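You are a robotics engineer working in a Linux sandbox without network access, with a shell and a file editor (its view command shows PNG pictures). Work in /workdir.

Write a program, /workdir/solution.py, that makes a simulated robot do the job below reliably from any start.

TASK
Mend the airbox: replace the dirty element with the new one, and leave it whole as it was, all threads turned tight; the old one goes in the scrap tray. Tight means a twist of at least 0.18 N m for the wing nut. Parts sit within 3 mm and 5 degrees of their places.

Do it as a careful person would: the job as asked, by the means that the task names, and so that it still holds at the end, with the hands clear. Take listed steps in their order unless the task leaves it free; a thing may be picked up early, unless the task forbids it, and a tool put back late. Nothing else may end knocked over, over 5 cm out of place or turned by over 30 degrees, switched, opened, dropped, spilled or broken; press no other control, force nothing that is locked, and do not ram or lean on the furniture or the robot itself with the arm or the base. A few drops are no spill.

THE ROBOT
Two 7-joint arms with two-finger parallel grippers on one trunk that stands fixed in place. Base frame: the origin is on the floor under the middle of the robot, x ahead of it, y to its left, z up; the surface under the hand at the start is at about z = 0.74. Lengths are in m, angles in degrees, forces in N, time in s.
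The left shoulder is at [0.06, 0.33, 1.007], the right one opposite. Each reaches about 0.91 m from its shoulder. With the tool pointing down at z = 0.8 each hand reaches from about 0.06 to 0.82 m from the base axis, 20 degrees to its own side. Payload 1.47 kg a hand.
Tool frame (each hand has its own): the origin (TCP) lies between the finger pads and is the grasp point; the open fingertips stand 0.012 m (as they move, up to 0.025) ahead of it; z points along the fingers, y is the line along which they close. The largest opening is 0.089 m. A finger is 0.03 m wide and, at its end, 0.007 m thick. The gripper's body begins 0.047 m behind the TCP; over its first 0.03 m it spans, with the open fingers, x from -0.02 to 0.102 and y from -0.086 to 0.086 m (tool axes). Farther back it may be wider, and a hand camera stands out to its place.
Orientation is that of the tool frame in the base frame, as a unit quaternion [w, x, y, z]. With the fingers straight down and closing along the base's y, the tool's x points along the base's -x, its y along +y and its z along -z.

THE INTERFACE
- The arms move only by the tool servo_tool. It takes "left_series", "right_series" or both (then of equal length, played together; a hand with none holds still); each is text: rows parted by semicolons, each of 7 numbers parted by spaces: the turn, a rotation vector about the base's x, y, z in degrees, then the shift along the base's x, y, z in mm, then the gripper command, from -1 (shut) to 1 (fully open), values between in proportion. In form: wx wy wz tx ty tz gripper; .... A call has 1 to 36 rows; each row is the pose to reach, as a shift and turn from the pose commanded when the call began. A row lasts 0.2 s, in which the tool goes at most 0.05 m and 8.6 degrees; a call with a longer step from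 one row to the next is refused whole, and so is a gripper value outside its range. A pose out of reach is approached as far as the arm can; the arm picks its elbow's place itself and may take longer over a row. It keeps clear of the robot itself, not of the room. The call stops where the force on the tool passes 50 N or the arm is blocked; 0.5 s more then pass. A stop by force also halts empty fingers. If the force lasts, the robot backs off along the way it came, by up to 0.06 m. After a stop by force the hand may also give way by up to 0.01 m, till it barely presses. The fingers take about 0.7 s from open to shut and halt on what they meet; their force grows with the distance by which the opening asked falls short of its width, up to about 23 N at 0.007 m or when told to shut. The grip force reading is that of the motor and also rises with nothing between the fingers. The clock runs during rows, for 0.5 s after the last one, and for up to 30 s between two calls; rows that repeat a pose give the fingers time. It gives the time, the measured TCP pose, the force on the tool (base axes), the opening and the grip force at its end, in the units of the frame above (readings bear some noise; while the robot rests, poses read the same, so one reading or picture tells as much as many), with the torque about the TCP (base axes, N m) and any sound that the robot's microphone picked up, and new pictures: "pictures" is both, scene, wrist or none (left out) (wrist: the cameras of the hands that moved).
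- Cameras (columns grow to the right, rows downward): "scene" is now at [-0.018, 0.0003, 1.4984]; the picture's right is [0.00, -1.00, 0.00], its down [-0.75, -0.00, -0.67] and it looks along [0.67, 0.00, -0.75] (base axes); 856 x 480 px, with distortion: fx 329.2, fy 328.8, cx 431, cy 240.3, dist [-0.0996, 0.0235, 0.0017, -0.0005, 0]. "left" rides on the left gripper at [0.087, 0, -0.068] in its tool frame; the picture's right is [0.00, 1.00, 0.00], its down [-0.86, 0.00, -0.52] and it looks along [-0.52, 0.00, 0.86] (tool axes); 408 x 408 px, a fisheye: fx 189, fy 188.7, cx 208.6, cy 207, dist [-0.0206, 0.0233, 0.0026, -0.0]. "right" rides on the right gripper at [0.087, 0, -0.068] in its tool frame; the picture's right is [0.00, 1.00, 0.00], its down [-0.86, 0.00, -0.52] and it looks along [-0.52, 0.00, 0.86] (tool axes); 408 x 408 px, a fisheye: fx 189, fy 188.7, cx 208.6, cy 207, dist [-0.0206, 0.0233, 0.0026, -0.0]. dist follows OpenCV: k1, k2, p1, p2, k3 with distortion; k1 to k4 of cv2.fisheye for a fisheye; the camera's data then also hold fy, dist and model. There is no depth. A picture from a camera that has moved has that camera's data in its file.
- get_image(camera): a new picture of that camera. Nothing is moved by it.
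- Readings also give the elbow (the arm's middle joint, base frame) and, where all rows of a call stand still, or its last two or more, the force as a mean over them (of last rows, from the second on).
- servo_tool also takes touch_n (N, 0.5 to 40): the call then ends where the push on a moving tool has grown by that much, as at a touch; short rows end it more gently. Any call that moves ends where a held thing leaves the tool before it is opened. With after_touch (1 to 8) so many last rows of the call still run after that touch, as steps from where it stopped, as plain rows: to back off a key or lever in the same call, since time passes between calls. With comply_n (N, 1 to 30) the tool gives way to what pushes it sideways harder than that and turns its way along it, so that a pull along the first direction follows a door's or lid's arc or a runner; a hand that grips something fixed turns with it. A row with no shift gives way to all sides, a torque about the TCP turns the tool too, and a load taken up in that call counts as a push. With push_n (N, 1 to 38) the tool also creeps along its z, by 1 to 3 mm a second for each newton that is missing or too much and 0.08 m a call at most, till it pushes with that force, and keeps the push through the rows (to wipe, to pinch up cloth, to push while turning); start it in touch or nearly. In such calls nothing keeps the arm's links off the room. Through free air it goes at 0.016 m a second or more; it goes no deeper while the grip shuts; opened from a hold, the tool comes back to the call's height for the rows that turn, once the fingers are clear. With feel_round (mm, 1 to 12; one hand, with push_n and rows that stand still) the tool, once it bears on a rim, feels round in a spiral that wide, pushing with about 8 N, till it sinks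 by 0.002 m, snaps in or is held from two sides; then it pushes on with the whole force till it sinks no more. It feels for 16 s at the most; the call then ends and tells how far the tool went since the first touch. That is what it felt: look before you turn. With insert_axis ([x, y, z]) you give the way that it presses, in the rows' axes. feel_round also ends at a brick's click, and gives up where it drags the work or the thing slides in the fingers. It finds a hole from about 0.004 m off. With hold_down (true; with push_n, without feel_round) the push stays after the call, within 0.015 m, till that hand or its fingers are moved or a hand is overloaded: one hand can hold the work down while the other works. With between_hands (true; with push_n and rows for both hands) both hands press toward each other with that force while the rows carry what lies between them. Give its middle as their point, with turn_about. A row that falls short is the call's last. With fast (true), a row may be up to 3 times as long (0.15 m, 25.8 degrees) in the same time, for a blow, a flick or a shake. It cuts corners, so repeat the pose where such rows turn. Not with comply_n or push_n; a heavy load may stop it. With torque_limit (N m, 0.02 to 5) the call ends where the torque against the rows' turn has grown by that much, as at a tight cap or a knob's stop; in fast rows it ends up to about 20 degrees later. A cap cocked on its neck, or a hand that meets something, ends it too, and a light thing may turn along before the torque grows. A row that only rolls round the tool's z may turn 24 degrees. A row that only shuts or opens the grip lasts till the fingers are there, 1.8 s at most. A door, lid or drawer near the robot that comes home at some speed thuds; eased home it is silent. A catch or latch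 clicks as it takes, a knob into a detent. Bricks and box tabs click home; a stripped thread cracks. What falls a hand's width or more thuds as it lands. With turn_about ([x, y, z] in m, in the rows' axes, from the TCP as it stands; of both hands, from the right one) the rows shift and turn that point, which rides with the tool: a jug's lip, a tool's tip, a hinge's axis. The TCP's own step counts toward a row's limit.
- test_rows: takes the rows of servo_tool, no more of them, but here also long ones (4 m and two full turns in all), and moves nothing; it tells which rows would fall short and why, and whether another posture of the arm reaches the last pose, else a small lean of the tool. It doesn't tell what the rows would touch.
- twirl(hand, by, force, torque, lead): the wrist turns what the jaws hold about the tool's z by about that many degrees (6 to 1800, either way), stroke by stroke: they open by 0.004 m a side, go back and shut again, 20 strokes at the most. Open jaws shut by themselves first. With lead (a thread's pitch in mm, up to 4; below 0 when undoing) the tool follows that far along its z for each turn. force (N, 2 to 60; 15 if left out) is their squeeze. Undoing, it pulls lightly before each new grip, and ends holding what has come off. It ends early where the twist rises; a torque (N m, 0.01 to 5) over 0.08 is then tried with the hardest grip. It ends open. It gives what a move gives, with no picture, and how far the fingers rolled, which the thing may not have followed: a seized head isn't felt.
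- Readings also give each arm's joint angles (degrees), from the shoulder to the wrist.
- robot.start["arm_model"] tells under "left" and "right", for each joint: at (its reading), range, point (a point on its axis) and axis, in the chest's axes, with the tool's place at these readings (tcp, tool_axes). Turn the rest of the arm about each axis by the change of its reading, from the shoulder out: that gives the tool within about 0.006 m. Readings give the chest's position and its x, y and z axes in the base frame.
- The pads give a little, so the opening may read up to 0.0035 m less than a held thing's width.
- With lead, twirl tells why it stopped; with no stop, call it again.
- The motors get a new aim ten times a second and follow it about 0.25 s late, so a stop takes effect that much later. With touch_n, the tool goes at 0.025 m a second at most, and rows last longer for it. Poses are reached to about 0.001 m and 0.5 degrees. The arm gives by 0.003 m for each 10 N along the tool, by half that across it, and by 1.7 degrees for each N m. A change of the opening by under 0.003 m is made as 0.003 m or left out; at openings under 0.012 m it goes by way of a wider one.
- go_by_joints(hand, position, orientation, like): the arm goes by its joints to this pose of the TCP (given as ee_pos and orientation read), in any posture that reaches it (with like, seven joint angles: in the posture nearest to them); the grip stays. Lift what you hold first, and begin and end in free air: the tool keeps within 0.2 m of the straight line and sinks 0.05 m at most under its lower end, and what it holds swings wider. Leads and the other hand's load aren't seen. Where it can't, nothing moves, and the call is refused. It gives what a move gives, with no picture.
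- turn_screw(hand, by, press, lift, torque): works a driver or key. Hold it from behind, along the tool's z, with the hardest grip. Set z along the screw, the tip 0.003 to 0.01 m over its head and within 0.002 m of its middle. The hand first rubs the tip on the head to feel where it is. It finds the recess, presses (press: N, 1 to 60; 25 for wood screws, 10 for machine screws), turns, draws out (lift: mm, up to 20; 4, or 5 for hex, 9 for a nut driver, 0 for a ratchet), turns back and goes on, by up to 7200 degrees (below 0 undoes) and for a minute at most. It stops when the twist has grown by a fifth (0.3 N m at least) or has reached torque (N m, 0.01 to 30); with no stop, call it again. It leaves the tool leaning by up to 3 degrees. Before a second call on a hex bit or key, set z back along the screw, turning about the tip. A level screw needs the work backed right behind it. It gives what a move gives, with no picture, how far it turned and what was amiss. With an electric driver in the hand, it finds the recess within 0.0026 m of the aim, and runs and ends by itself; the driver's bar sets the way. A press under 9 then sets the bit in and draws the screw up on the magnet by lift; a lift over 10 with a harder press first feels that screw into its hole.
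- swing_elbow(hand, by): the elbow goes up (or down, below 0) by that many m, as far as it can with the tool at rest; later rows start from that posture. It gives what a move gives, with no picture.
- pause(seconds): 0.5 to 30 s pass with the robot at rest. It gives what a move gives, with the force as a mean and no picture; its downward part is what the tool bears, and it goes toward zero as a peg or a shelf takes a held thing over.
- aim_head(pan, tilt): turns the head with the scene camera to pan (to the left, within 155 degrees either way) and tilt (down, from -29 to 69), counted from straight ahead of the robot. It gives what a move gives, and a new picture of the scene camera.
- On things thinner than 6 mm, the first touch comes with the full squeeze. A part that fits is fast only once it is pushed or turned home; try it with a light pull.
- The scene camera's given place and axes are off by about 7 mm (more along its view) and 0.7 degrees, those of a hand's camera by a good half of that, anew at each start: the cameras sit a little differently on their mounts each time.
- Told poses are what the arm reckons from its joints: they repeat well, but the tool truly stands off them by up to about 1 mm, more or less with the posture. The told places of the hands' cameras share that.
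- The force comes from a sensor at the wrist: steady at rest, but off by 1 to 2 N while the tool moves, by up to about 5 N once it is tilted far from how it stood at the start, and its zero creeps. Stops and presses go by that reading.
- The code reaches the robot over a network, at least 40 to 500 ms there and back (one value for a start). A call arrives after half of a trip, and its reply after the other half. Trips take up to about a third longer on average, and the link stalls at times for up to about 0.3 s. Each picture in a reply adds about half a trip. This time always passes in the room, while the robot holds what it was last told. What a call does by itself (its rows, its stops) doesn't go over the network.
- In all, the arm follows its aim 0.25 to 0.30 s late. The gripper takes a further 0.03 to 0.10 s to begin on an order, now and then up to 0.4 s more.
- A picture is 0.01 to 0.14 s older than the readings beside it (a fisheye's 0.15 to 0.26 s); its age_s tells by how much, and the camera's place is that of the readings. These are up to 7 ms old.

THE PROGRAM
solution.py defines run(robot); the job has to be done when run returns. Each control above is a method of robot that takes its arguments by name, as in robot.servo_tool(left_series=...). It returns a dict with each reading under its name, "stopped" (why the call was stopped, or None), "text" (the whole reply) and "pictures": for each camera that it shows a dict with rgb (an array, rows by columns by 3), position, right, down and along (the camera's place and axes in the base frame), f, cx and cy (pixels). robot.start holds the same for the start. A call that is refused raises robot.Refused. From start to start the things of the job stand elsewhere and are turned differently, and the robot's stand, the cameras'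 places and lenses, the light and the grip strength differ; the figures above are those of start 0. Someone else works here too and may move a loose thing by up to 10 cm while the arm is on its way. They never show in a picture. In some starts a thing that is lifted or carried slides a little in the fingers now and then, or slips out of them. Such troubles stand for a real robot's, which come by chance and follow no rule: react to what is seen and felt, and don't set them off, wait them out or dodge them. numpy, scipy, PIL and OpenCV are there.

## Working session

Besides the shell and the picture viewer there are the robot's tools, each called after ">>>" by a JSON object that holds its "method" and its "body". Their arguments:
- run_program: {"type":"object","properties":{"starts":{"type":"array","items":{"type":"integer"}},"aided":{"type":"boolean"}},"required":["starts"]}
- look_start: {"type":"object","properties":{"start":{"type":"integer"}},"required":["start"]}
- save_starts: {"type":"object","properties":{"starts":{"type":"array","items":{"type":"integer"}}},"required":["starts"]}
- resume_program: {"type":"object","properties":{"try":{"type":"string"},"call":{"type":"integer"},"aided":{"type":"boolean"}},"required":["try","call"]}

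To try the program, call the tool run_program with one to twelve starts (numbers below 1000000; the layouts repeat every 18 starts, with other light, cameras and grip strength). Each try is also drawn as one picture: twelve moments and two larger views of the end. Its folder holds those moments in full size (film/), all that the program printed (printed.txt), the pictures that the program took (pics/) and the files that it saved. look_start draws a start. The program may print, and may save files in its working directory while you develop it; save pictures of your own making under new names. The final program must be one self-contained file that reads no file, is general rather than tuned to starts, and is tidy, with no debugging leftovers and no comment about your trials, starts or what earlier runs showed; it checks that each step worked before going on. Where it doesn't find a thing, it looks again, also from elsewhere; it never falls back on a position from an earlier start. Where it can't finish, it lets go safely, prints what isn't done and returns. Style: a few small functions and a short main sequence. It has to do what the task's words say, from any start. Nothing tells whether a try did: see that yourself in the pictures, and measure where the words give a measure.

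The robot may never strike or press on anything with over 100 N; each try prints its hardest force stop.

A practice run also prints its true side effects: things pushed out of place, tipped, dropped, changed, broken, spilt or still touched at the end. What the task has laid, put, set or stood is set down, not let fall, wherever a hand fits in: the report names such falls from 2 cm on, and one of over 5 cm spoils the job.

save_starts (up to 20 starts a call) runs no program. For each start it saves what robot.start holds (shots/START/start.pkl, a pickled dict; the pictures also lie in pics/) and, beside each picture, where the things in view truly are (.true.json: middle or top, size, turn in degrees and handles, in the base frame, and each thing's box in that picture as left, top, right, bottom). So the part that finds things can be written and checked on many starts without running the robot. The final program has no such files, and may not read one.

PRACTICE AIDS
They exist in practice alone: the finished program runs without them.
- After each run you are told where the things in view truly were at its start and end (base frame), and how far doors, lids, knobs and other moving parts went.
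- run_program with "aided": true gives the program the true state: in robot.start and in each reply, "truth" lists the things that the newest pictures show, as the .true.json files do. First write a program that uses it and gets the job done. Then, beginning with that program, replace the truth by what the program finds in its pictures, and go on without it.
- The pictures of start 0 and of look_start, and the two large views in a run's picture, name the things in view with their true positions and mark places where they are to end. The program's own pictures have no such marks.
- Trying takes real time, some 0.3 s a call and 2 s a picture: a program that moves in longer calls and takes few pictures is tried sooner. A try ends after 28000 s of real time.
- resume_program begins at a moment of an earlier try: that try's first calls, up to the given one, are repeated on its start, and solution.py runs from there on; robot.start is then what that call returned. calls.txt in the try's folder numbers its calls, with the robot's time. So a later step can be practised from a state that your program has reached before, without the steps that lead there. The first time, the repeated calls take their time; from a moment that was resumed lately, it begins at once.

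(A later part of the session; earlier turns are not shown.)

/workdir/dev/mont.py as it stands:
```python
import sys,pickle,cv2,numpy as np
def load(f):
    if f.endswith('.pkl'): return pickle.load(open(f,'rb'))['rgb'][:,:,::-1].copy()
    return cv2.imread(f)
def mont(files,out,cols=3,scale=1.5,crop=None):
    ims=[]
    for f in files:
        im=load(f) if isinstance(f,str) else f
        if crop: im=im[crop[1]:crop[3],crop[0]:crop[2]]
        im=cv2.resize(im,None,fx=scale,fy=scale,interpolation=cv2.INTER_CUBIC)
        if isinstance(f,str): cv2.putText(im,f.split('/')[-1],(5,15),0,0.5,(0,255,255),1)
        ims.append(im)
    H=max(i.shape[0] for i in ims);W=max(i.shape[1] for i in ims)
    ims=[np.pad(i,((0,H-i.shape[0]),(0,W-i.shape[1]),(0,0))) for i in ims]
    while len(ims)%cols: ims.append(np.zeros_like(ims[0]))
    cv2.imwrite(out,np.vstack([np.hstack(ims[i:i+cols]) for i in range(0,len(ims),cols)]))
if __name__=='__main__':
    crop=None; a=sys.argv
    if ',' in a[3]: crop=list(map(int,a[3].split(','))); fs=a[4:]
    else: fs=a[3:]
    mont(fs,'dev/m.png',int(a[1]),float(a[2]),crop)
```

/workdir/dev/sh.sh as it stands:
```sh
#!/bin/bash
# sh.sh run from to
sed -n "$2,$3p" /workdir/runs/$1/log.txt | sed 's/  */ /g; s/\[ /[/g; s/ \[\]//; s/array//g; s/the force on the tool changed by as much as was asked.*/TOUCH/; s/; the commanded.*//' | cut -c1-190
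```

```bash
cd /workdir; bash dev/sh.sh 036_start4 1 30 | sed 's/q [-0-9. ]* \[/[/'; ls runs/036_start4/pics/*.png | tr '\n' ' '; python3 - <<'E'
import sys,glob; sys.path.insert(0,'dev')
from mont import *
S=sorted(glob.glob('runs/036_start4/pics/*_scene.png')); L=sorted(glob.glob('runs/036_start4/pics/*_left.png'))
S=[f for f in S if not f.endswith('000_scene.png')][:2]
prev=lambda s:[l for l in L if l<s][-1]
mont([prev(S[0]),cv2.imread(S[0])[72:480,220:628],prev(S[1]),cv2.imread(S[1])[40:448,220:628]],'dev/m.png',2,1.4)
E
```

```text
STEP fit [([575.3, 50.6, 739.8]), ([575.4, 49.5, 739.8])] [375.2 231.3 739.8]
523 l [528. 34.1 929.5] d [0.5 0.2 -0.3] yaw 58 op 59.5 F [0.1 1.3 -1. ] Tz 0.01 J7 -98.5 ey 218 
 SEE lid True search [352.2 5.7 759.1] lean 0.2 ang 0 ('err', ([0.2, -0.3, 19.1]), 27.0, 180)
527 l [352.1 5.8 929.6] d [0. 0. -0.2] yaw 42 op 59.5 F [0. 0.6 -0.7] Tz 0.01 J7 -87.8 ey 314 
 SEE lid True search [352.4 5.1 760. ] lean 0.3 ang 0 ('err', ([0.4, -0.9, 20. ]), 27.0, 180)
530 l [261.4 35.1 930.3] d [0.3 0.3 0.5] yaw 72 op 39.7 F [0.4 0.4 -0.5] Tz 0.02 J7 -42.4 ey 398 
 TUCK left [78. 398.1 1296. ] [78. 398.1 1296. ] [0.2 0.4 0.4]
533 l [261.6 34.9 876.9] d [0.5 0.1 0.1] yaw 72 op 39.7 F [0. 0.7 -0.8] Tz 0.01 J7 -43.2 ey 371 
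538 l [260.9 34.8 776.8] d [-0.2 -0. 0. ] yaw 72 op 39.7 F [0.2 1. -0.8] Tz -0.1 J7 64.3 ey 275 ['touch_n'] 
540 l [290. 25.5 776.8] d [0.3 -0. 0. ] yaw 72 op 40.0 F [-0.7 1. -1.4] Tz -0.06 J7 65.1 ey 259 ['touch_n'] 
542 l [290.4 24.7 779.7] d [0.7 -0.8 2.9] yaw 72 op 14.1 F [-0.4 1.4 5.1] Tz -0.03 J7 65.6 ey 260 
546 l [352.4 5.5 989.7] d [-0. 0.4 -0.1] yaw 72 op 8.0 F [0. 0.9 -2.8] Tz 0.02 J7 -49.9 ey 355 
549 l [518.5 50.9 959.7] d [0.2 0.3 -0.1] yaw 90 op 8.0 F [0. 1. -2.7] Tz 0.07 J7 -81.4 ey 158 
555 l [519.1 50.7 894.3] d [0. 0. 0.] yaw 90 op 8.0 F [0.1 0.8 -2.9] Tz 0.06 J7 -84.4 ey 142 ['touch_n'] 24 (left hand): TOUCH
556 l [518.5 50.6 894.6] d [-0.6 -0.1 0.3] yaw 90 op 29.4 F [0.4 0.4 -0.9] Tz 0.03 J7 -84.4 ey 142 
559 l [518.7 51.1 929.3] d [-0.4 0.4 -0.5] yaw 90 op 29.1 F [-0.2 0.4 -0.8] Tz 0.01 J7 -82.6 ey 151 
 TUCK left [111. 151.1 1238.8] [153.1 241.1 1275.1] [-0.3 0.8 0. ]
563 l [484.5 50.5 930.2] d [-0.7 -0.2 0.4] yaw 57 op 60.5 F [0.3 0.9 -1.1] Tz 0.01 J7 -94.3 ey 256 
 SEE lid True search [499.2 51.9 806.8] lean 61.6 ang 0 ('err', ([11.2, 0.9, 6.8]), 115.0, 62)
568 l [467.9 51.9 930.1] d [-0.5 0.1 0.3] yaw 180 op 60.5 F [0.2 0.9 -0.5] Tz 0.0 J7 28.5 ey 257 
573 l [427.9 51.2 844.6] d [-0.9 -0.5 -0.2] yaw 180 op 60.5 F [0. 0.8 -0.9] Tz -0.1 J7 152.7 ey 252 ['touch_n'] 
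 SEE lid True check [498.5 51.1 807.5] lean 61.6 ang 0 ('err', ([10.5, 0.1, 7.5]), 115.0, 62)
576 l [467.3 51.5 824.8] d [-0.5 0.4 0.6] yaw 180 op 60.5 F [-0.3 0.5 -0.7] Tz -0.06 J7 158.8 ey 210 ['touch_n'] 
 SEE lid True check [497.9 51.1 807.5] lean 61.4 ang 0 ('err', ([9.9, 0.1, 7.5]), 115.0, 62)
578 l [466.8 51.2 824. ] d [-1. 0.1 -0.2] yaw 180 op 39.7 F [0.1 0.7 -0.9] Tz -0.08 J7 159.7 ey 209 
 SEE lid True check [497.8 51.7 807.1] lean 60.9 ang 0 ('err', ([10.8, -0.3, 7.1]), 116.0, 61)
582 l [467.2 51.2 929.9] d [-0.6 0.1 0.1] yaw 180 op 39.7 F [0.5 0.6 -2.6] Tz 0.0 J7 30.3 ey 264 HELD lid err [-1. -0.4 -1.6] tilt 1 
586 l [574. 50.9 929.2] d [-0.8 0.3 -0.6] yaw 62 op 39.7 F [0.3 0.4 -2.8] Tz 0.02 J7 -98.3 ey 212 HELD lid err [-1.5 0.2 -1.9] tilt 0 
588 l [574.3 50.3 895.4] d [-0.5 -0.3 -0.5] yaw 62 op 39.7 F [-0.3 0.8 -2.9] Tz 0.01 J7 -100.8 ey 198 HELD lid err [-0.8 0.8 -1.1] tilt 0 
 SEE lid True check [573.8 51.9 860.1] lean 0.3 ang 0 ('err', ([-0.2, 0.9, 2.1]), 17.0, 0)
runs/036_start4/pics/290_left.png runs/036_start4/pics/292_left.png runs/036_start4/pics/299_left.png runs/036_start4/pics/300_scene.png runs/036_start4/pics/305_left.png runs/036_start4/pics/306_scene.png runs/036_start4/pics/310_left.png runs/036_start4/pics/313_left.png runs/036_start4/pics/315_left.png runs/036_start4/pics/317_left.png runs/036_start4/pics/318_scene.png runs/036_start4/pics/319_left.png runs/036_start4/pics/323_left.png runs/036_start4/pics/326_left.png runs/036_start4/pics/327_scene.png runs/036_start4/pics/331_left.png 
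```

View /workdir/dev/m.png

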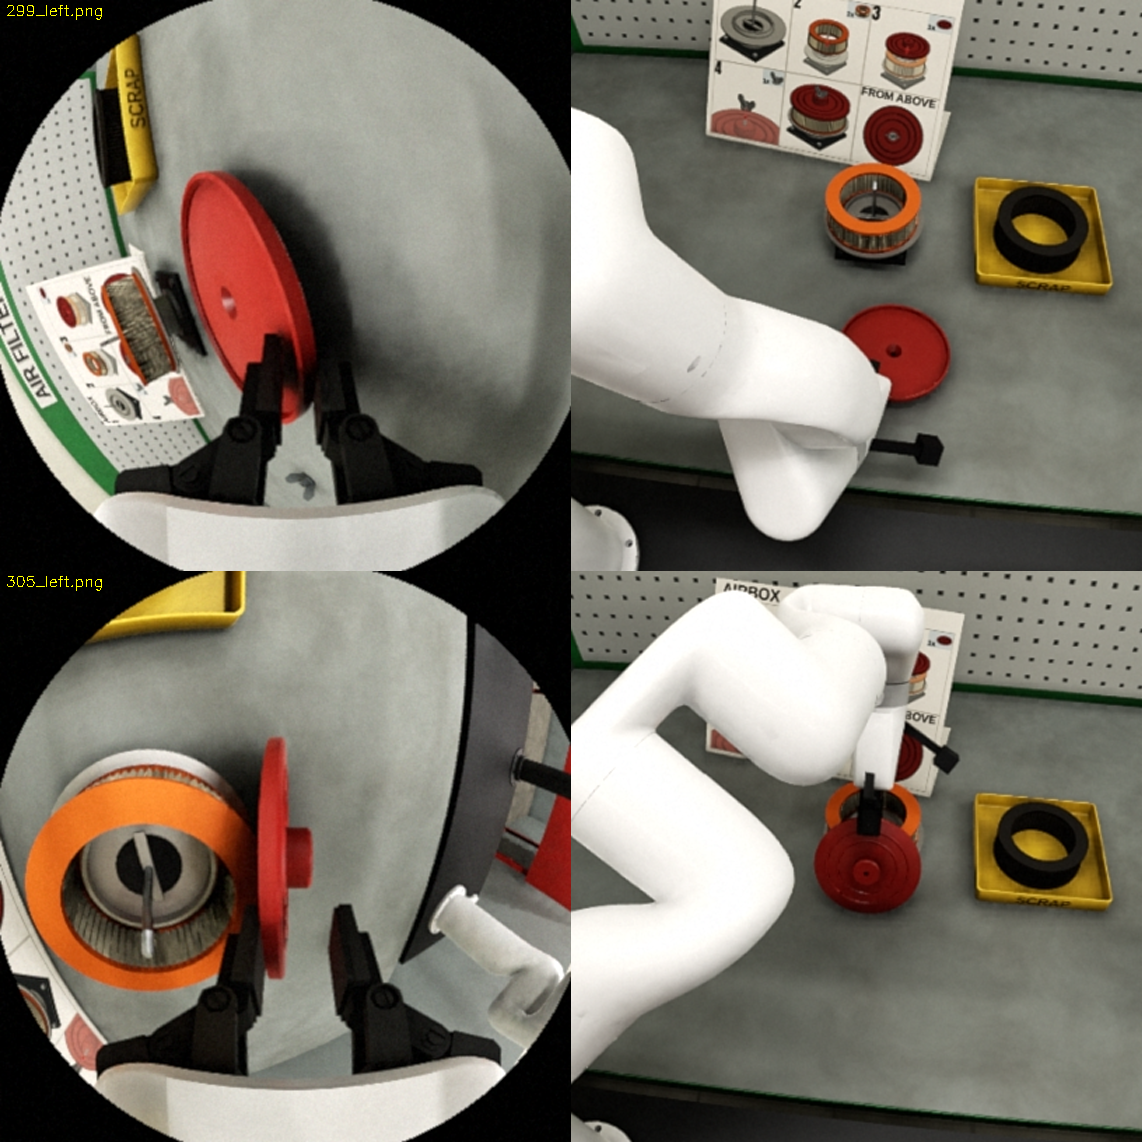

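```bash
cd /workdir; wc -l dev/main.py; sed -n 1,330p dev/main.py
```

```text
942 dev/main.py
"""Mends the airbox: nut and lid off, dirty element to the scrap tray, new element, lid and nut on.

Lengths are in m and angles in degrees. A thing's foot is the middle of its underside.
"""
from dataclasses import dataclass

import cv2
import numpy as np
from scipy.ndimage import gaussian_filter, gaussian_filter1d, map_coordinates, maximum_filter
from scipy.optimize import least_squares
from scipy.spatial.transform import Rotation

UP = np.array([0.0, 0.0, 1.0])
TRIES = 10  # rounds allowed for each step
TRAVEL = 0.19  # height of the hand over the bench at which a load clears the stud
REACH = 0.68  # from the shoulder, with the fingers straight down
PLAY = 0.021  # how much wider than a thing the fingers open
LID_TOUCH = 0.1158  # height of the hand over the bench when open fingertips rest on the fitted lid
PINCH = 0.038  # height of the hand over the nut's foot when it holds the flats of the wings
PITCH = 0.001
THREAD = 0.006  # how far the nut travels on the stud
TIGHT = 0.4  # N m
CELL = 0.003  # grid of the colour search
ASKEW = 5  # a part that leans more than this is not level
NEAR, FAR = 0.012, 0.16  # reach of the search for a thing that should not have moved, and for one that may have


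class Mishap(Exception):
    """Something went wrong that another round may put right."""


def heading(angle):
    angle = np.radians(angle)
    return np.stack([np.cos(angle), np.sin(angle), 0 * angle], -1)


def apart(a, b):
    """Distance as seen from above."""
    return np.linalg.norm((a - b)[..., :2], axis=-1)


def fingers_down(yaw, lean=0, cant=0):
    """The hand's orientation; a lean swings the fingers toward the camera's side, a cant puts one under the other."""
    return Rotation.from_euler("xyz", [cant, 180 + lean, yaw], degrees=True)


# Seeing


class View:
    """A picture and its camera; mount is the camera's shift and turn from its told place."""

    def __init__(self, picture, mount=np.zeros(6)):
        told = np.array([picture["right"], picture["down"], picture["along"]])
        self.picture, self.rgb = picture, picture["rgb"].astype(np.float32)
        self.origin = picture["position"] + mount[:3] @ told
        self.axes = Rotation.from_rotvec(mount[3:]).as_matrix() @ told

    def project(self, points):
        lens, k = self.picture, self.picture["dist"]
        local = (points - self.origin) @ self.axes.T
        off = np.linalg.norm(local[..., :2], axis=-1, keepdims=True) + 1e-12
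        angle = np.arctan2(off, local[..., 2:])
        if lens["model"] == "fisheye":
            xy = local[..., :2] / off * angle * np.polyval([*k[::-1], 1], angle**2)
        else:
            r, skew = np.tan(np.minimum(angle, 1.2)), np.array([k[3], k[2]])
            xy = local[..., :2] / off * r
            xy = xy * (np.polyval([k[4], k[1], k[0], 1], r**2) + 2 * (xy @ skew)[..., None]) + skew * r**2
        return xy * [lens["f"], lens["fy"]] + [lens["cx"], lens["cy"]]

    def coloured(self, hues):
        """The pixels in a range of hues, or the black ones if there is no range."""
        hue, strength, value = cv2.split(cv2.cvtColor(cv2.GaussianBlur(self.rgb, (3, 3), 0), cv2.COLOR_RGB2HSV))
        if hues is None:
            return np.float32(value < 0.35 * np.percentile(value, 75))
        return np.float32(((hue - hues[0]) % 360 < hues[1] - hues[0]) & (strength > 0.5) & (value > 35))


def sample(image, pixels):
    return map_coordinates(image, [pixels[..., 1], pixels[..., 0]], order=1)


def grid(half, step):
    ticks = np.arange(-round(half / step), round(half / step) + 1) * step
    return np.stack(np.meshgrid(ticks, ticks, [0], indexing="ij"), -1)[:, :, 0]


def tilted(points, tilt):
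    """The points turned about x and y (radians)."""
    return points @ Rotation.from_rotvec([*tilt, 0]).as_matrix().T


def posed(points, pose):
    """A part's own points in the room; the pose is its foot and its tilt."""
    return pose[:3] + tilted(points, pose[3:])


def match(view, thing, around, reach, levels, tilt=(0, 0)):
    """Where the thing's colour best fills its outline, as (score, foot, index of the outline)."""
    mask, outlines = view.coloured(thing.hues), thing.outlines()
    margin, best = len(outlines[0]) // 2, (0, around, 0)
    for level in levels:
        feet = tilted(grid(reach + margin * CELL, CELL), tilt) + [*around[:2], level]
        plan = sample(mask, view.project(feet + tilted(thing.mark * UP, tilt)))
        for index, inside in enumerate(outlines):
            pattern = np.float32(inside / inside.sum() - ~inside / (~inside).sum())
            fit = cv2.matchTemplate(plan, pattern, cv2.TM_CCORR)
            i, j = np.unravel_index(fit.argmax(), fit.shape)
            if fit[i, j] > best[0]:
                best = fit[i, j], feet[i + margin, j + margin], index
    return best


def rim_edges(view, part, pose, reach):
    """Colour edges near a round part's rims: rows of (point of the part, pixel, outward normal)."""
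    image = -view.rgb.max(2) if part.hues is None else view.rgb[..., 0] - view.rgb[..., 1]
    angles, steps, edges = np.arange(0, 360, 3.0), np.arange(-reach, reach + 0.1, 0.25), []
    for radius, side in part.rims():
        points = radius * heading(angles) + part.mark * UP
        wall_shows = side * ((view.origin - posed(points, pose)) * tilted(heading(angles), pose[3:])).sum(1) > 0
        points[wall_shows, 2] -= part.skirt
        pixels = view.project(posed(points, pose))
        along = view.project(posed(points + 0.001 * heading(angles + 90), pose)) - pixels
        normal = side * along[:, ::-1] * [-1, 1] / np.linalg.norm(along, axis=1, keepdims=True)
        profile = sample(image, pixels[:, None] + steps[:, None] * normal[:, None])
        fall = -4 * gaussian_filter1d(profile, 3, order=1, mode="nearest")
        peak, height = steps[fall.argmax(1), None], fall.max(1, keepdims=True)
        weight = np.maximum(fall - 0.6 * height, 1e-9) * (abs(steps - peak) < 2)
        pixels += (weight @ steps / weight.sum(1))[:, None] * normal
        edges.append(np.c_[points, pixels, normal][((height > 6) & (abs(peak) < reach))[:, 0]])
    return np.vstack(edges)


def misfit(view, pose, edges):
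    return ((view.project(posed(edges[:, :3], pose)) - edges[:, 3:5]) * edges[:, 5:]).sum(1)


def fit_rims(view, part, start):
    """The pose of a round part near this one, and the share of its rims that the picture bears out."""
    pose = start
    for reach in (10, 6, 3, 3):
        edges = rim_edges(view, part, pose, reach)
        pose = least_squares(lambda p: np.r_[misfit(view, p, edges), (p - start) * [50, 50, 50, 20, 20]],
                             pose, loss="cauchy", f_scale=reach / 6, x_scale=[1, 1, 1, 10, 10]).x
    return pose, (abs(misfit(view, pose, edges)) < 0.7).sum() / (120 * len(part.rims()))


def calibrate(pictures, lid, level):
    """From pictures taken round the lid: the camera's mount and the lid's foot, whose level is known."""
    def pose(x):
        return np.r_[x[6:], level, 0, 0]

    def errors(x):
        return np.concatenate([misfit(View(p, x[:6]), pose(x), e) for p, e in zip(pictures, edges)])

    feet = [match(View(p), lid, lid.foot, 0.06, [level])[1] for p in pictures]
    x = np.r_[np.zeros(6), np.mean(feet, 0)[:2]]
    for reach in (14, 7, 3, 3):
        edges = [rim_edges(View(p, x[:6]), lid, pose(x), reach) for p in pictures]
        x = least_squares(lambda x: np.r_[errors(x), 100 * x[:6]], x,
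                          loss="cauchy", f_scale=reach / 6, x_scale=0.001).x
    if (abs(errors(x)) < 0.7).sum() < 60 * len(pictures):
        raise Mishap("the views of the lid do not agree")
    return x[:6], pose(x)[:3]


def dark_hole(view, around, reach):
    """The darkest spot with bare metal all round it, and its contrast."""
    points = grid(reach + 0.005, 0.0005) + around
    pixels = view.project(points)
    most, least = (gaussian_filter(sample(image, pixels), 1.5) for image in (view.rgb.max(2), view.rgb.min(2)))
    metal = least * (least > 0.6 * most)
    ring = np.min([np.roll(metal, np.rint(10 * heading(a)[:2]).astype(int), (0, 1)) for a in range(0, 360, 30)], 0)
    fit, points = gaussian_filter((ring - most) / (ring + 20), 1)[10:-10, 10:-10], points[10:-10, 10:-10]
    near = apart(points, points.reshape(-1, 3)[fit.argmax()]) < 0.003
    weight = np.maximum(fit - 0.7 * fit.max(), 1e-9) * near
    return np.tensordot(weight, points, 2) / weight.sum(), fit.max()


def wing_angle(views, foot):
    """The direction of the nut's wings: that in which their outline lies on edges in the pictures."""
    angles, score = np.arange(0, 360, 2.0), 0
    outline = np.array([(9, 15), (12, 21), (14, 21), (16, 21), (18, 18), (19, 15), (18, 11)]) / 1000
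    points = np.array([foot + r * heading(angles) + face * heading(angles + 90) + z * UP
                       for r, z in outline for face in (-0.0025, 0.0025)])
    for view in views:
        smooth = gaussian_filter(np.log(view.rgb + 20), (0.7, 0.7, 0))
        slope = np.sqrt(np.square(np.gradient(smooth, axis=(0, 1))).sum((0, 3)))
        score += np.log(sample(slope, view.project(points)) + 0.02).mean(0).reshape(2, -1).sum(0)
    return angles[gaussian_filter1d(score, 2, mode="wrap").argmax()]


def slopes(view, blur):
    """The slope of the picture's brightness, as complex numbers."""
    down, right = np.gradient(gaussian_filter(np.log(view.rgb.mean(2) + 20), blur))
    return right + 1j * down


def speck(view, around, reach):
    """The place that is roughest against the bench all round it, and its contrast."""
    points = grid(reach + 0.03, 0.002) + around
    rough = np.minimum(sample(abs(slopes(view, 1)), view.project(points + 0.008 * UP)), 0.05)
    ring = maximum_filter(gaussian_filter(rough, 1), footprint=abs(apart(grid(15, 1), 0) - 15) < 0.5)
    fit, points = (gaussian_filter(rough, 4) / (ring + 0.01))[15:-15, 15:-15], points[15:-15, 15:-15]
    return points.reshape(-1, 3)[fit.argmax()], fit.max()


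def nut_edges(lying):
    """The edges that show on the nut as it stands or lies, in short pieces round its foot."""
    def wings(corners, face):
        steps = np.arange(0, len(corners) - 0.9, 1 / 3)
        r, z = (np.interp(steps, range(len(corners)), c) for c in np.transpose(corners))
        return [np.c_[side * r, face + 0 * r, z] for side in (-1, 1)]

    def circle(r, z, pieces):
        return r * heading(np.linspace(0, 360, pieces + 1)) + z * UP

    corners = [(6, 10.5), (10.5, 19.5), (15, 21), (19, 19), (19, 11), (10.5, 2)]
    if lying:
        tip = Rotation.from_euler("x", -116, degrees=True)
        curves = [tip.apply(c - 10.5 * UP) + 6 * UP for c in (*wings(corners, -2), circle(11, 0, 24))]
    else:
        curves = [*wings(corners[1:4], -2), *wings(corners[1:4], 2), circle(2.5, 10.5, 12), circle(6, 10.5, 24),
                  circle(11, 2, 16)]
    return np.vstack([np.stack([c[:-1], c[1:]], 1) for c in curves]) / 1000


def fit_outline(view, foot, lying):
    """The nut's best place near this foot, as (agreement of the edges' directions, foot, angle, lying)."""
    blur = max(0.001 * view.picture["f"] / np.linalg.norm(foot - view.origin), 0.8)
    slope = blur * (slopes(view, blur) - slopes(view, 4 * blur))
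    grain, angle = slope**2 / (abs(slope) ** 2 + 0.02**2), 0
    for reach, step, turns in ((NEAR, 0.0015, np.arange(0, 360, 6)), (0.002, 0.0005, np.arange(-6, 7, 2))):
        feet, edges = grid(reach, step).reshape(-1, 3) + foot, nut_edges(lying)
        turned = Rotation.from_euler("z", angle + turns[:, None], degrees=True).as_matrix()
        ends = view.project(foot + np.einsum("aij,kej->akei", turned, edges))
        pixels = ends.mean(2) + (view.project(feet) - view.project(foot))[:, None, None]
        along = np.angle((ends[:, :, 1] - ends[:, :, 0]) @ [1, 1j])
        score = -(sample(grain, pixels) * np.exp(-2j * along)).real.mean(-1)
        i, j = np.unravel_index(score.argmax(), score.shape)
        foot, angle = feet[i], angle + turns[j]
    return score.max(), foot, angle, lying


# The things


@dataclass(eq=False)
class Thing:
    """Sizes of a thing, and where it was last seen."""

    name: str
    outer: float  # radius
    mark: float  # height over the foot of the rim or hole that it is known by
    grip: float = 0  # height of the hand over the foot
    width: float = 0  # between the fingers
    seat: float = 0  # height of the foot over the bench when on the airbox
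    hues: tuple = None
    inner: float = 0  # radius of an element's bore
    skirt: float = 0  # how far the rim's colour runs down the side
    foot: np.ndarray = None
    tilt: tuple = (0, 0)
    angle: float = 0

    def lean(self):
        return np.degrees(np.hypot(*self.tilt))

    def sag(self):
        return self.outer * np.sin(np.hypot(*self.tilt))

    def grip_yaw(self, arm):
        """The fingers close across the slope of a thing that leans."""
        if self.lean() < ASKEW:
            return arm.facing(self.foot)
        return arm.wrist_allows(np.degrees(np.arctan2(-self.tilt[0], self.tilt[1])), self.foot, period=180)

    def grip_lean(self, yaw):
        return 0 if self.lean() < ASKEW else np.degrees(self.tilt @ heading(yaw + 90)[:2])

    def grip_point(self, arm, yaw):
        """Where the hand takes it: in the middle, or by the near wall of an element."""
        wall = (self.inner + self.outer) / 2 if self.inner else 0
        return posed(wall * heading(yaw + 90 * arm.side) + self.grip * UP, np.r_[self.foot, self.tilt])


class Round(Thing):
    def rims(self):
        return [(self.outer, 1), (self.inner, -1)] if self.inner else [(self.outer, 1)]

    def outlines(self):
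        r = np.linalg.norm(grid(self.outer + 0.012, CELL), axis=-1)
        return [(r >= self.inner) & (r <= self.outer)]

    def pose_near(self, view, around, reach, levels, tilt):
        """The best pose for a first guess at the tilt, as (how well the picture bears it out, pose)."""
        score, foot, _ = match(view, self, around, reach, levels, tilt)
        pose, support = fit_rims(view, self, np.r_[foot, tilt])
        return min(score, support), pose

    def best_pose(self, view, around, levels):
        return self.pose_near(view, around, FAR, levels, (0, 0))

    def accept(self, score, pose, least):
        if score >= least:
            self.foot, self.tilt = pose[:3], pose[3:]
        return score >= least

    def search(self, view, axis, around):
        return self.accept(*self.best_pose(view, around, axis[2] + np.arange(0, self.seat + 0.04, 0.0145)), 0.35)

    def check(self, view):
        return self.accept(*self.pose_near(view, self.foot, NEAR, [self.foot[2]], self.tilt), 0.2)


class Lid(Round):
    KNOB = 0.024

    def hole_contrast(self, view, pose):
        """How much less red the middle of the knob is than the rest of its top."""
        redness = view.rgb[..., 0] - view.rgb[..., 1]
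        middle, ring = (sample(redness, view.project(posed(points + self.KNOB * UP, pose)))
                        for points in (grid(0.002, 0.001), 0.007 * heading(np.arange(0, 360, 15))))
        return np.clip(1 - middle.min() / max(np.percentile(ring, 25), 20), 0, 0.5)

    def best_pose(self, view, around, levels):
        """It may lean on something. Two tilts fit its rim alike; the hole in its knob tells the true one."""
        tilts = [(0, 0), *0.7 * heading(np.arange(0, 360, 45))[:, :2]]
        fits = [(score, pose) for score, pose in (self.pose_near(view, around, FAR, levels, tilt) for tilt in tilts)
                if score > 0.5 and pose[2] - self.outer * np.sin(np.hypot(*pose[3:])) > levels[0] - 0.015]
```

```bash
cd /workdir; sed -n 330,660p dev/main.py
```

```text
                if score > 0.5 and pose[2] - self.outer * np.sin(np.hypot(*pose[3:])) > levels[0] - 0.015]
        return max(fits, key=lambda fit: fit[0] + 0.6 * self.hole_contrast(view, fit[1]), default=(0, None))


class Tray(Thing):
    HALF, FLOOR = 0.1, 0.004

    def outlines(self):
        points = grid(0.15, CELL)
        return [(abs(points @ heading(np.array([a, a + 90])).T) < self.HALF).all(-1) for a in range(0, 90, 5)]

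    def search(self, view, axis, around):
        score, foot, index = match(view, self, around, FAR, [axis[2]])
        if score < 0.3:
            return False
        self.foot, self.angle = foot, 5 * index
        return True

    def contains(self, part):
        offset = heading(self.angle + np.array([0, 90])) @ (part.foot - self.foot)
        return max(abs(offset)) < self.HALF - part.outer and part.lean() < ASKEW


class Nut(Thing):
    on_thread, lying = True, False

    def grip_yaw(self, arm):
        """The fingers close on the tips of the wings. Lying wings have to point to the camera's side."""
        if self.lying:
            return arm.wrist_allows(self.angle - 90, self.foot)
        return arm.side * (45 + (arm.side * (self.angle + 90) - 45) % 180)

    def grip_point(self, arm, yaw):
        return self.foot + (0.025 if self.lying else self.grip) * UP

    def by_hole(self, view, around, reach, least=0.3):
        hole, contrast = dark_hole(view, around + self.mark * UP, reach)
        if contrast < least:
            return False
        self.foot, self.lying = hole - self.mark * UP, False
        self.angle = wing_angle([view], self.foot)
        return True

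    def by_outline(self, view, around):
        score, foot, angle, lying = max((fit_outline(view, around, lying) for lying in (False, True)),
                                        key=lambda fit: fit[0])
        if score < 0.3:
            return False
        if not lying:
            return self.by_hole(view, foot, 0.005, least=0.05)
        self.foot, self.angle, self.lying = foot, angle, True
        return True

    def search(self, view, axis, around):
        """On free bench, on the stud, on the lid, or on the bench close by something else."""
        around = np.r_[around[:2], axis[2]]
        spot, contrast = speck(view, around, FAR)
        return (contrast > 0.95 and self.by_outline(view, spot)
                or self.by_hole(view, axis + 0.12 * UP, 0.003) or self.by_hole(view, axis + 0.095 * UP, 0.07)
                or self.by_hole(view, around, FAR) and self.by_outline(view, self.foot))

    def check(self, view):
        return self.by_outline(view, self.foot) if self.lying else self.by_hole(view, self.foot, NEAR)


# Moving


class Arm:
    """One arm, and what it holds."""

    def __init__(self, robot, name, bench):
        self.robot, self.name, self.readings = robot, name, robot.start
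        self.side = 1 if name == "left" else -1
        self.shoulder = np.array([0.06, 0.33 * self.side, 0])
        self.mount = np.zeros(6)
        self.axis = bench * UP  # where the stud's axis meets the bench, as this arm reckons it
        self.aim, self.opening = self.position, 0.089  # what it was last told
        self.held = self.offset = self.held_width = None
        self.shortfalls = 0  # in the current step

    def read(self, key):
        return np.array(self.readings[f"{self.name}_{key}"])

    @property
    def position(self):
        return self.read("ee_pos")

    @property
    def orientation(self):
        return Rotation.from_quat(np.roll(self.read("orientation"), -1))

    @property
    def yaw(self):
        """The hand's turn about the vertical, counted on past half a turn as the wrist joint is."""
        x, y, _ = self.orientation.apply([0, 1, 0])
        rough = self.side * (self.read("joint angles")[6] + 150)
        return rough + (np.degrees(np.arctan2(-x, y)) - rough + 180) % 360 - 180

    def facing(self, point):
        """The yaw at which the fingers close along the line from the shoulder to the point."""
        x, y, _ = point - self.shoulder
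        return np.degrees(np.arctan2(y, x)) + 90 * self.side

    def wrist_allows(self, yaw, point, period=360):
        """The same yaw, give or take whole periods, that the wrist reaches best over this point."""
        middle = self.facing(point) + 88 * self.side
        return middle + (yaw - middle + period / 2) % period - period / 2

    def within(self, point, reach=REACH):
        """The nearest point that is neither too far from the shoulder nor too close to it."""
        distance = apart(point, self.shoulder)
        return point + (np.clip(distance, 0.25, reach) / distance - 1) * (point - self.shoulder) * [1, 1, 0]

    def over(self, point, height=TRAVEL):
        return np.r_[point[:2], self.axis[2] + height]

    def picture(self):
        return self.robot.get_image(camera=self.name)["pictures"][self.name]

    def view(self):
        return View(self.picture(), self.mount)

    def play(self, rows, **guard):
        """Runs rows of (turn, shift in mm) and tells whether the guard ended them."""
        text = ";".join(" ".join(f"{v:.3f}" for v in (*row, self.opening / 0.0445 - 1)) for row in rows)
        self.readings = self.robot.servo_tool(**{f"{self.name}_series": text}, **guard)
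        stopped, thing = self.readings["stopped"], self.held
        self.aim = self.position if stopped or "push_n" in guard else self.aim + np.array(rows[-1][3:]) / 1000
        if thing:
            thing.foot = self.position + self.orientation.apply(self.offset)
            if "left the tool" in (stopped or "") or self.read("opening") < 0.75 * self.held_width:
                self.held = None
                raise Mishap(f"the {thing.name} slipped out of the fingers")
        if stopped and not guard:
            raise Mishap(stopped)
        return bool(stopped)

    def go(self, point, yaw=None, lean=0, cant=0, step=0.035, **guard):
        shift, turn = point - self.aim, 0 if yaw is None else yaw - self.yaw
        tip = (fingers_down(self.yaw, lean, cant * self.side) * self.orientation.inv()).as_rotvec()
        count = int(np.ceil(max(np.linalg.norm(shift) / step, np.linalg.norm([turn, *np.degrees(tip)]) / 8.2, 1)))
        rows = [np.r_[(Rotation.from_euler("z", turn * f, degrees=True) * Rotation.from_rotvec(tip * f))
                      .as_rotvec(degrees=True), 1000 * f * shift] for f in np.arange(1, count + 1) / count]
        stopped = self.play(rows + rows[-1:], **guard)
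        if np.linalg.norm(self.position - self.aim) > 0.01:
            self.aim, self.shortfalls = self.position, self.shortfalls + 1
            raise Mishap(f"the {self.name} hand fell short")
        return stopped

    def tuck(self):
        """Brings the elbow up if it has strayed sideways, where it could meet a wall."""
        if abs((self.read("elbow") - self.shoulder) @ heading(self.facing(self.position))) > 0.05:
            self.readings = self.robot.swing_elbow(hand=self.name, by=0.2)

    def rise(self):
        if self.position[2] < self.axis[2] + TRAVEL - 0.003:
            self.go(self.over(self.aim), step=0.02)
        self.tuck()

    def travel(self, point, yaw, opening=None):
        """Up, across and down to the point."""
        self.rise()
        self.opening = opening or self.opening
        self.go(np.maximum(point, self.over(point)), yaw, step=0.02 if self.held else 0.035)
        self.tuck()
        if point[2] < self.position[2] - 0.003:
            self.go(point, yaw, step=0.025)

    def roll(self, by, **guard):
        """Turns about the vertical and follows the thread."""
        count = int(np.ceil(abs(by) / 7))
        return self.play([f * np.array([0, 0, by, 0, 0, by / 0.36 * PITCH])
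                          for f in np.arange(1, count + 1) / count], **guard)

    def jaws(self, opening):
        self.opening = opening
        self.play([np.zeros(6)])

    def hold(self, thing):
        self.offset = self.orientation.inv().apply(thing.foot - self.position)
        self.held, self.held_width = thing, self.read("opening")

    def release(self):
        self.held = None
        self.jaws(min(self.read("opening") + PLAY, 0.089))

    def rest(self):
        home = self.over([0.35, 0.38 * self.side], 0.36)
        if apart(home, self.position) > 0.01:
            self.travel(self.over(self.within(self.aim, 0.55), 0.29), self.facing(self.aim), 0.089)
            self.travel(home, self.facing(home))


class Shop:
    """The robot and all that it knows of the bench."""

    def __init__(self, robot, bench=0.74):
        self.robot, self.arms = robot, [Arm(robot, name, bench) for name in ("left", "right")]
        element = dict(outer=0.07, inner=0.0495, mark=0.048, grip=0.051, width=0.021, seat=0.044)
        self.new = Round("new element", hues=(13, 38), skirt=0.004, **element)
        self.old = Round("dirty element", skirt=0.048, **element)
        self.lid = Lid("lid", 0.076, mark=0.006, grip=0.035, width=0.039, seat=0.087, hues=(-15, 13), skirt=0.006)
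        self.nut = Nut("wing nut", 0.019, mark=0.0105, grip=0.028, width=0.038, seat=0.111)
        self.tray = Tray("scrap tray", 0.13, mark=0.025, hues=(38, 68))
        self.airbox = bench * UP

    def arm_for(self, *points):
        """The arm best placed for these points, unless it has fallen short; the other one gets out of the way."""
        arm, other = sorted(self.arms, key=lambda a: apart(np.array(points), a.shoulder).max() + 0.1 * a.shortfalls)
        other.rest()
        return arm


def overviews(shop):
    yield View(shop.robot.get_image(camera="scene")["pictures"]["scene"])
    for arm in shop.arms:
        yield arm.view()
    for pan in (25, -25, 0):
        yield View(shop.robot.aim_head(pan=pan, tilt=48)["pictures"]["scene"])


def scan(levels, views):
    """Searches the whole bench for things, each at its level, and returns those that no view showed."""
    missing = list(levels)
    for view in views:
        for thing in list(missing):
            score, foot, _ = match(view, thing, np.array([0.55, 0, 0]), 0.6, [levels[thing]])
            if score > 0.55:
                thing.foot = foot
                missing.remove(thing)
        if not missing:
            break
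    return missing


def look(arm, thing, spot):
    """Searches for a thing from above a spot."""
    yaw = arm.facing(spot)
    over = arm.over(spot + thing.grip_point(arm, yaw) - thing.foot)
    arm.travel(arm.within(over), yaw, None if arm.held else thing.width + PLAY)
    return thing.search(arm.view(), arm.axis, spot)


def find(shop, arm, thing):
    """Looks for a thing where it last was, then round about, then everywhere, until it is right below."""
    last = thing.foot
    spots = last + np.array([[0, 0, 0], [-0.1, 0, 0], [-0.03, 0.12, 0], [-0.03, -0.12, 0]])
    if thing is shop.nut:
        spots = [*spots, *(arm.axis + 0.25 * heading(np.arange(90, 271, 45)))]
    for spot in spots:
        for _ in range(3):
            if not look(arm, thing, spot):
                break
            if apart(thing.foot, spot) < 0.03:
                return
            spot = thing.foot
    thing.foot = last
    if thing is not shop.nut:
        arm.rest()
        scan({thing: arm.axis[2]}, overviews(shop))
    raise Mishap(f"the {thing.name} is not where it was")


def confirm(arm, thing):
    """Looks again at a thing that should not have moved."""
    last = thing.foot
    if not thing.check(arm.view()) or apart(thing.foot, last) > 0.007:
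        raise Mishap(f"the {thing.name} has moved")


def grasp(arm, thing):
    yaw = thing.grip_yaw(arm)
    arm.travel(arm.over(thing.grip_point(arm, yaw)), yaw, thing.width + PLAY)
    for height in (0.045, 0):
        lean = thing.grip_lean(yaw)
        if arm.go(thing.grip_point(arm, yaw) + tilted(height * UP, thing.tilt), yaw, lean, step=0.005, touch_n=5):
            raise Mishap(f"the fingers met something on the way to the {thing.name}")
        confirm(arm, thing)
        yaw += (thing.grip_yaw(arm) - yaw + 90) % 180 - 90
    arm.jaws(0)
    if abs(arm.read("opening") - thing.width) > 0.005:
        raise Mishap(f"the fingers missed the {thing.name}")
    confirm(arm, thing)
    arm.hold(thing)
    thing.tilt = thing.tilt - np.radians(lean) * heading(arm.yaw + 90)[:2]  # as it will hang from an upright hand


def carry(arm, foot, yaw):
    """Brings the held thing to just over a place."""
    arm.travel(foot - fingers_down(yaw).apply(arm.offset) + (0.033 + arm.held.sag()) * UP, yaw)


def lower(arm, foot, feel=False):
    """Lowers the held thing till it bears. If asked, it feels for a seat that it has not sunk into."""
    thing = arm.held
    arm.go(foot - arm.orientation.apply(arm.offset) - 0.008 * UP, step=0.003, touch_n=3)
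    if feel and thing.foot[2] > foot[2] + 0.002:
        arm.play(np.zeros((3, 6)), push_n=5, feel_round=4)
        arm.go(arm.aim - 0.008 * UP, step=0.001, touch_n=3)
    if thing.foot[2] > foot[2] + 0.012 + thing.sag():
        raise Mishap(f"the {thing.name} came down on something")


def room(shop, thing, spot):
    """How far the spot is from everything but this thing."""
    others = (shop.new, shop.old, shop.lid, shop.nut, shop.tray)
    return min(apart(spot, other.foot) - other.outer for other in others if other is not thing)


def free_spot(shop, arm, thing):
    """The place in front of the airbox that leaves this thing most room. The nut leaves the lid's place free."""
    radius, kept = (0.27, free_spot(shop, arm, shop.lid)) if thing is shop.nut else (0.21, np.inf)
    spots = [arm.within(spot, 0.6) for spot in arm.axis + radius * heading(np.arange(135, 226, 3.0))]
    return max(spots, key=lambda spot: min(room(shop, thing, spot), apart(spot, kept) - shop.lid.outer))


def set_aside(shop, arm):
    """Sets the held thing down on free bench."""
    scan({t: arm.axis[2] for t in (shop.new, shop.tray) if t is not arm.held}, [next(overviews(shop))])
    spot = free_spot(shop, arm, arm.held)
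    by_flats = arm.held_width < 0.01
    carry(arm, spot, 150 * arm.side if by_flats else arm.facing(spot))
    lower(arm, spot)
    arm.release()


def on_bench(arm, thing):
    return abs(thing.foot[2] - arm.axis[2]) < 0.008
```

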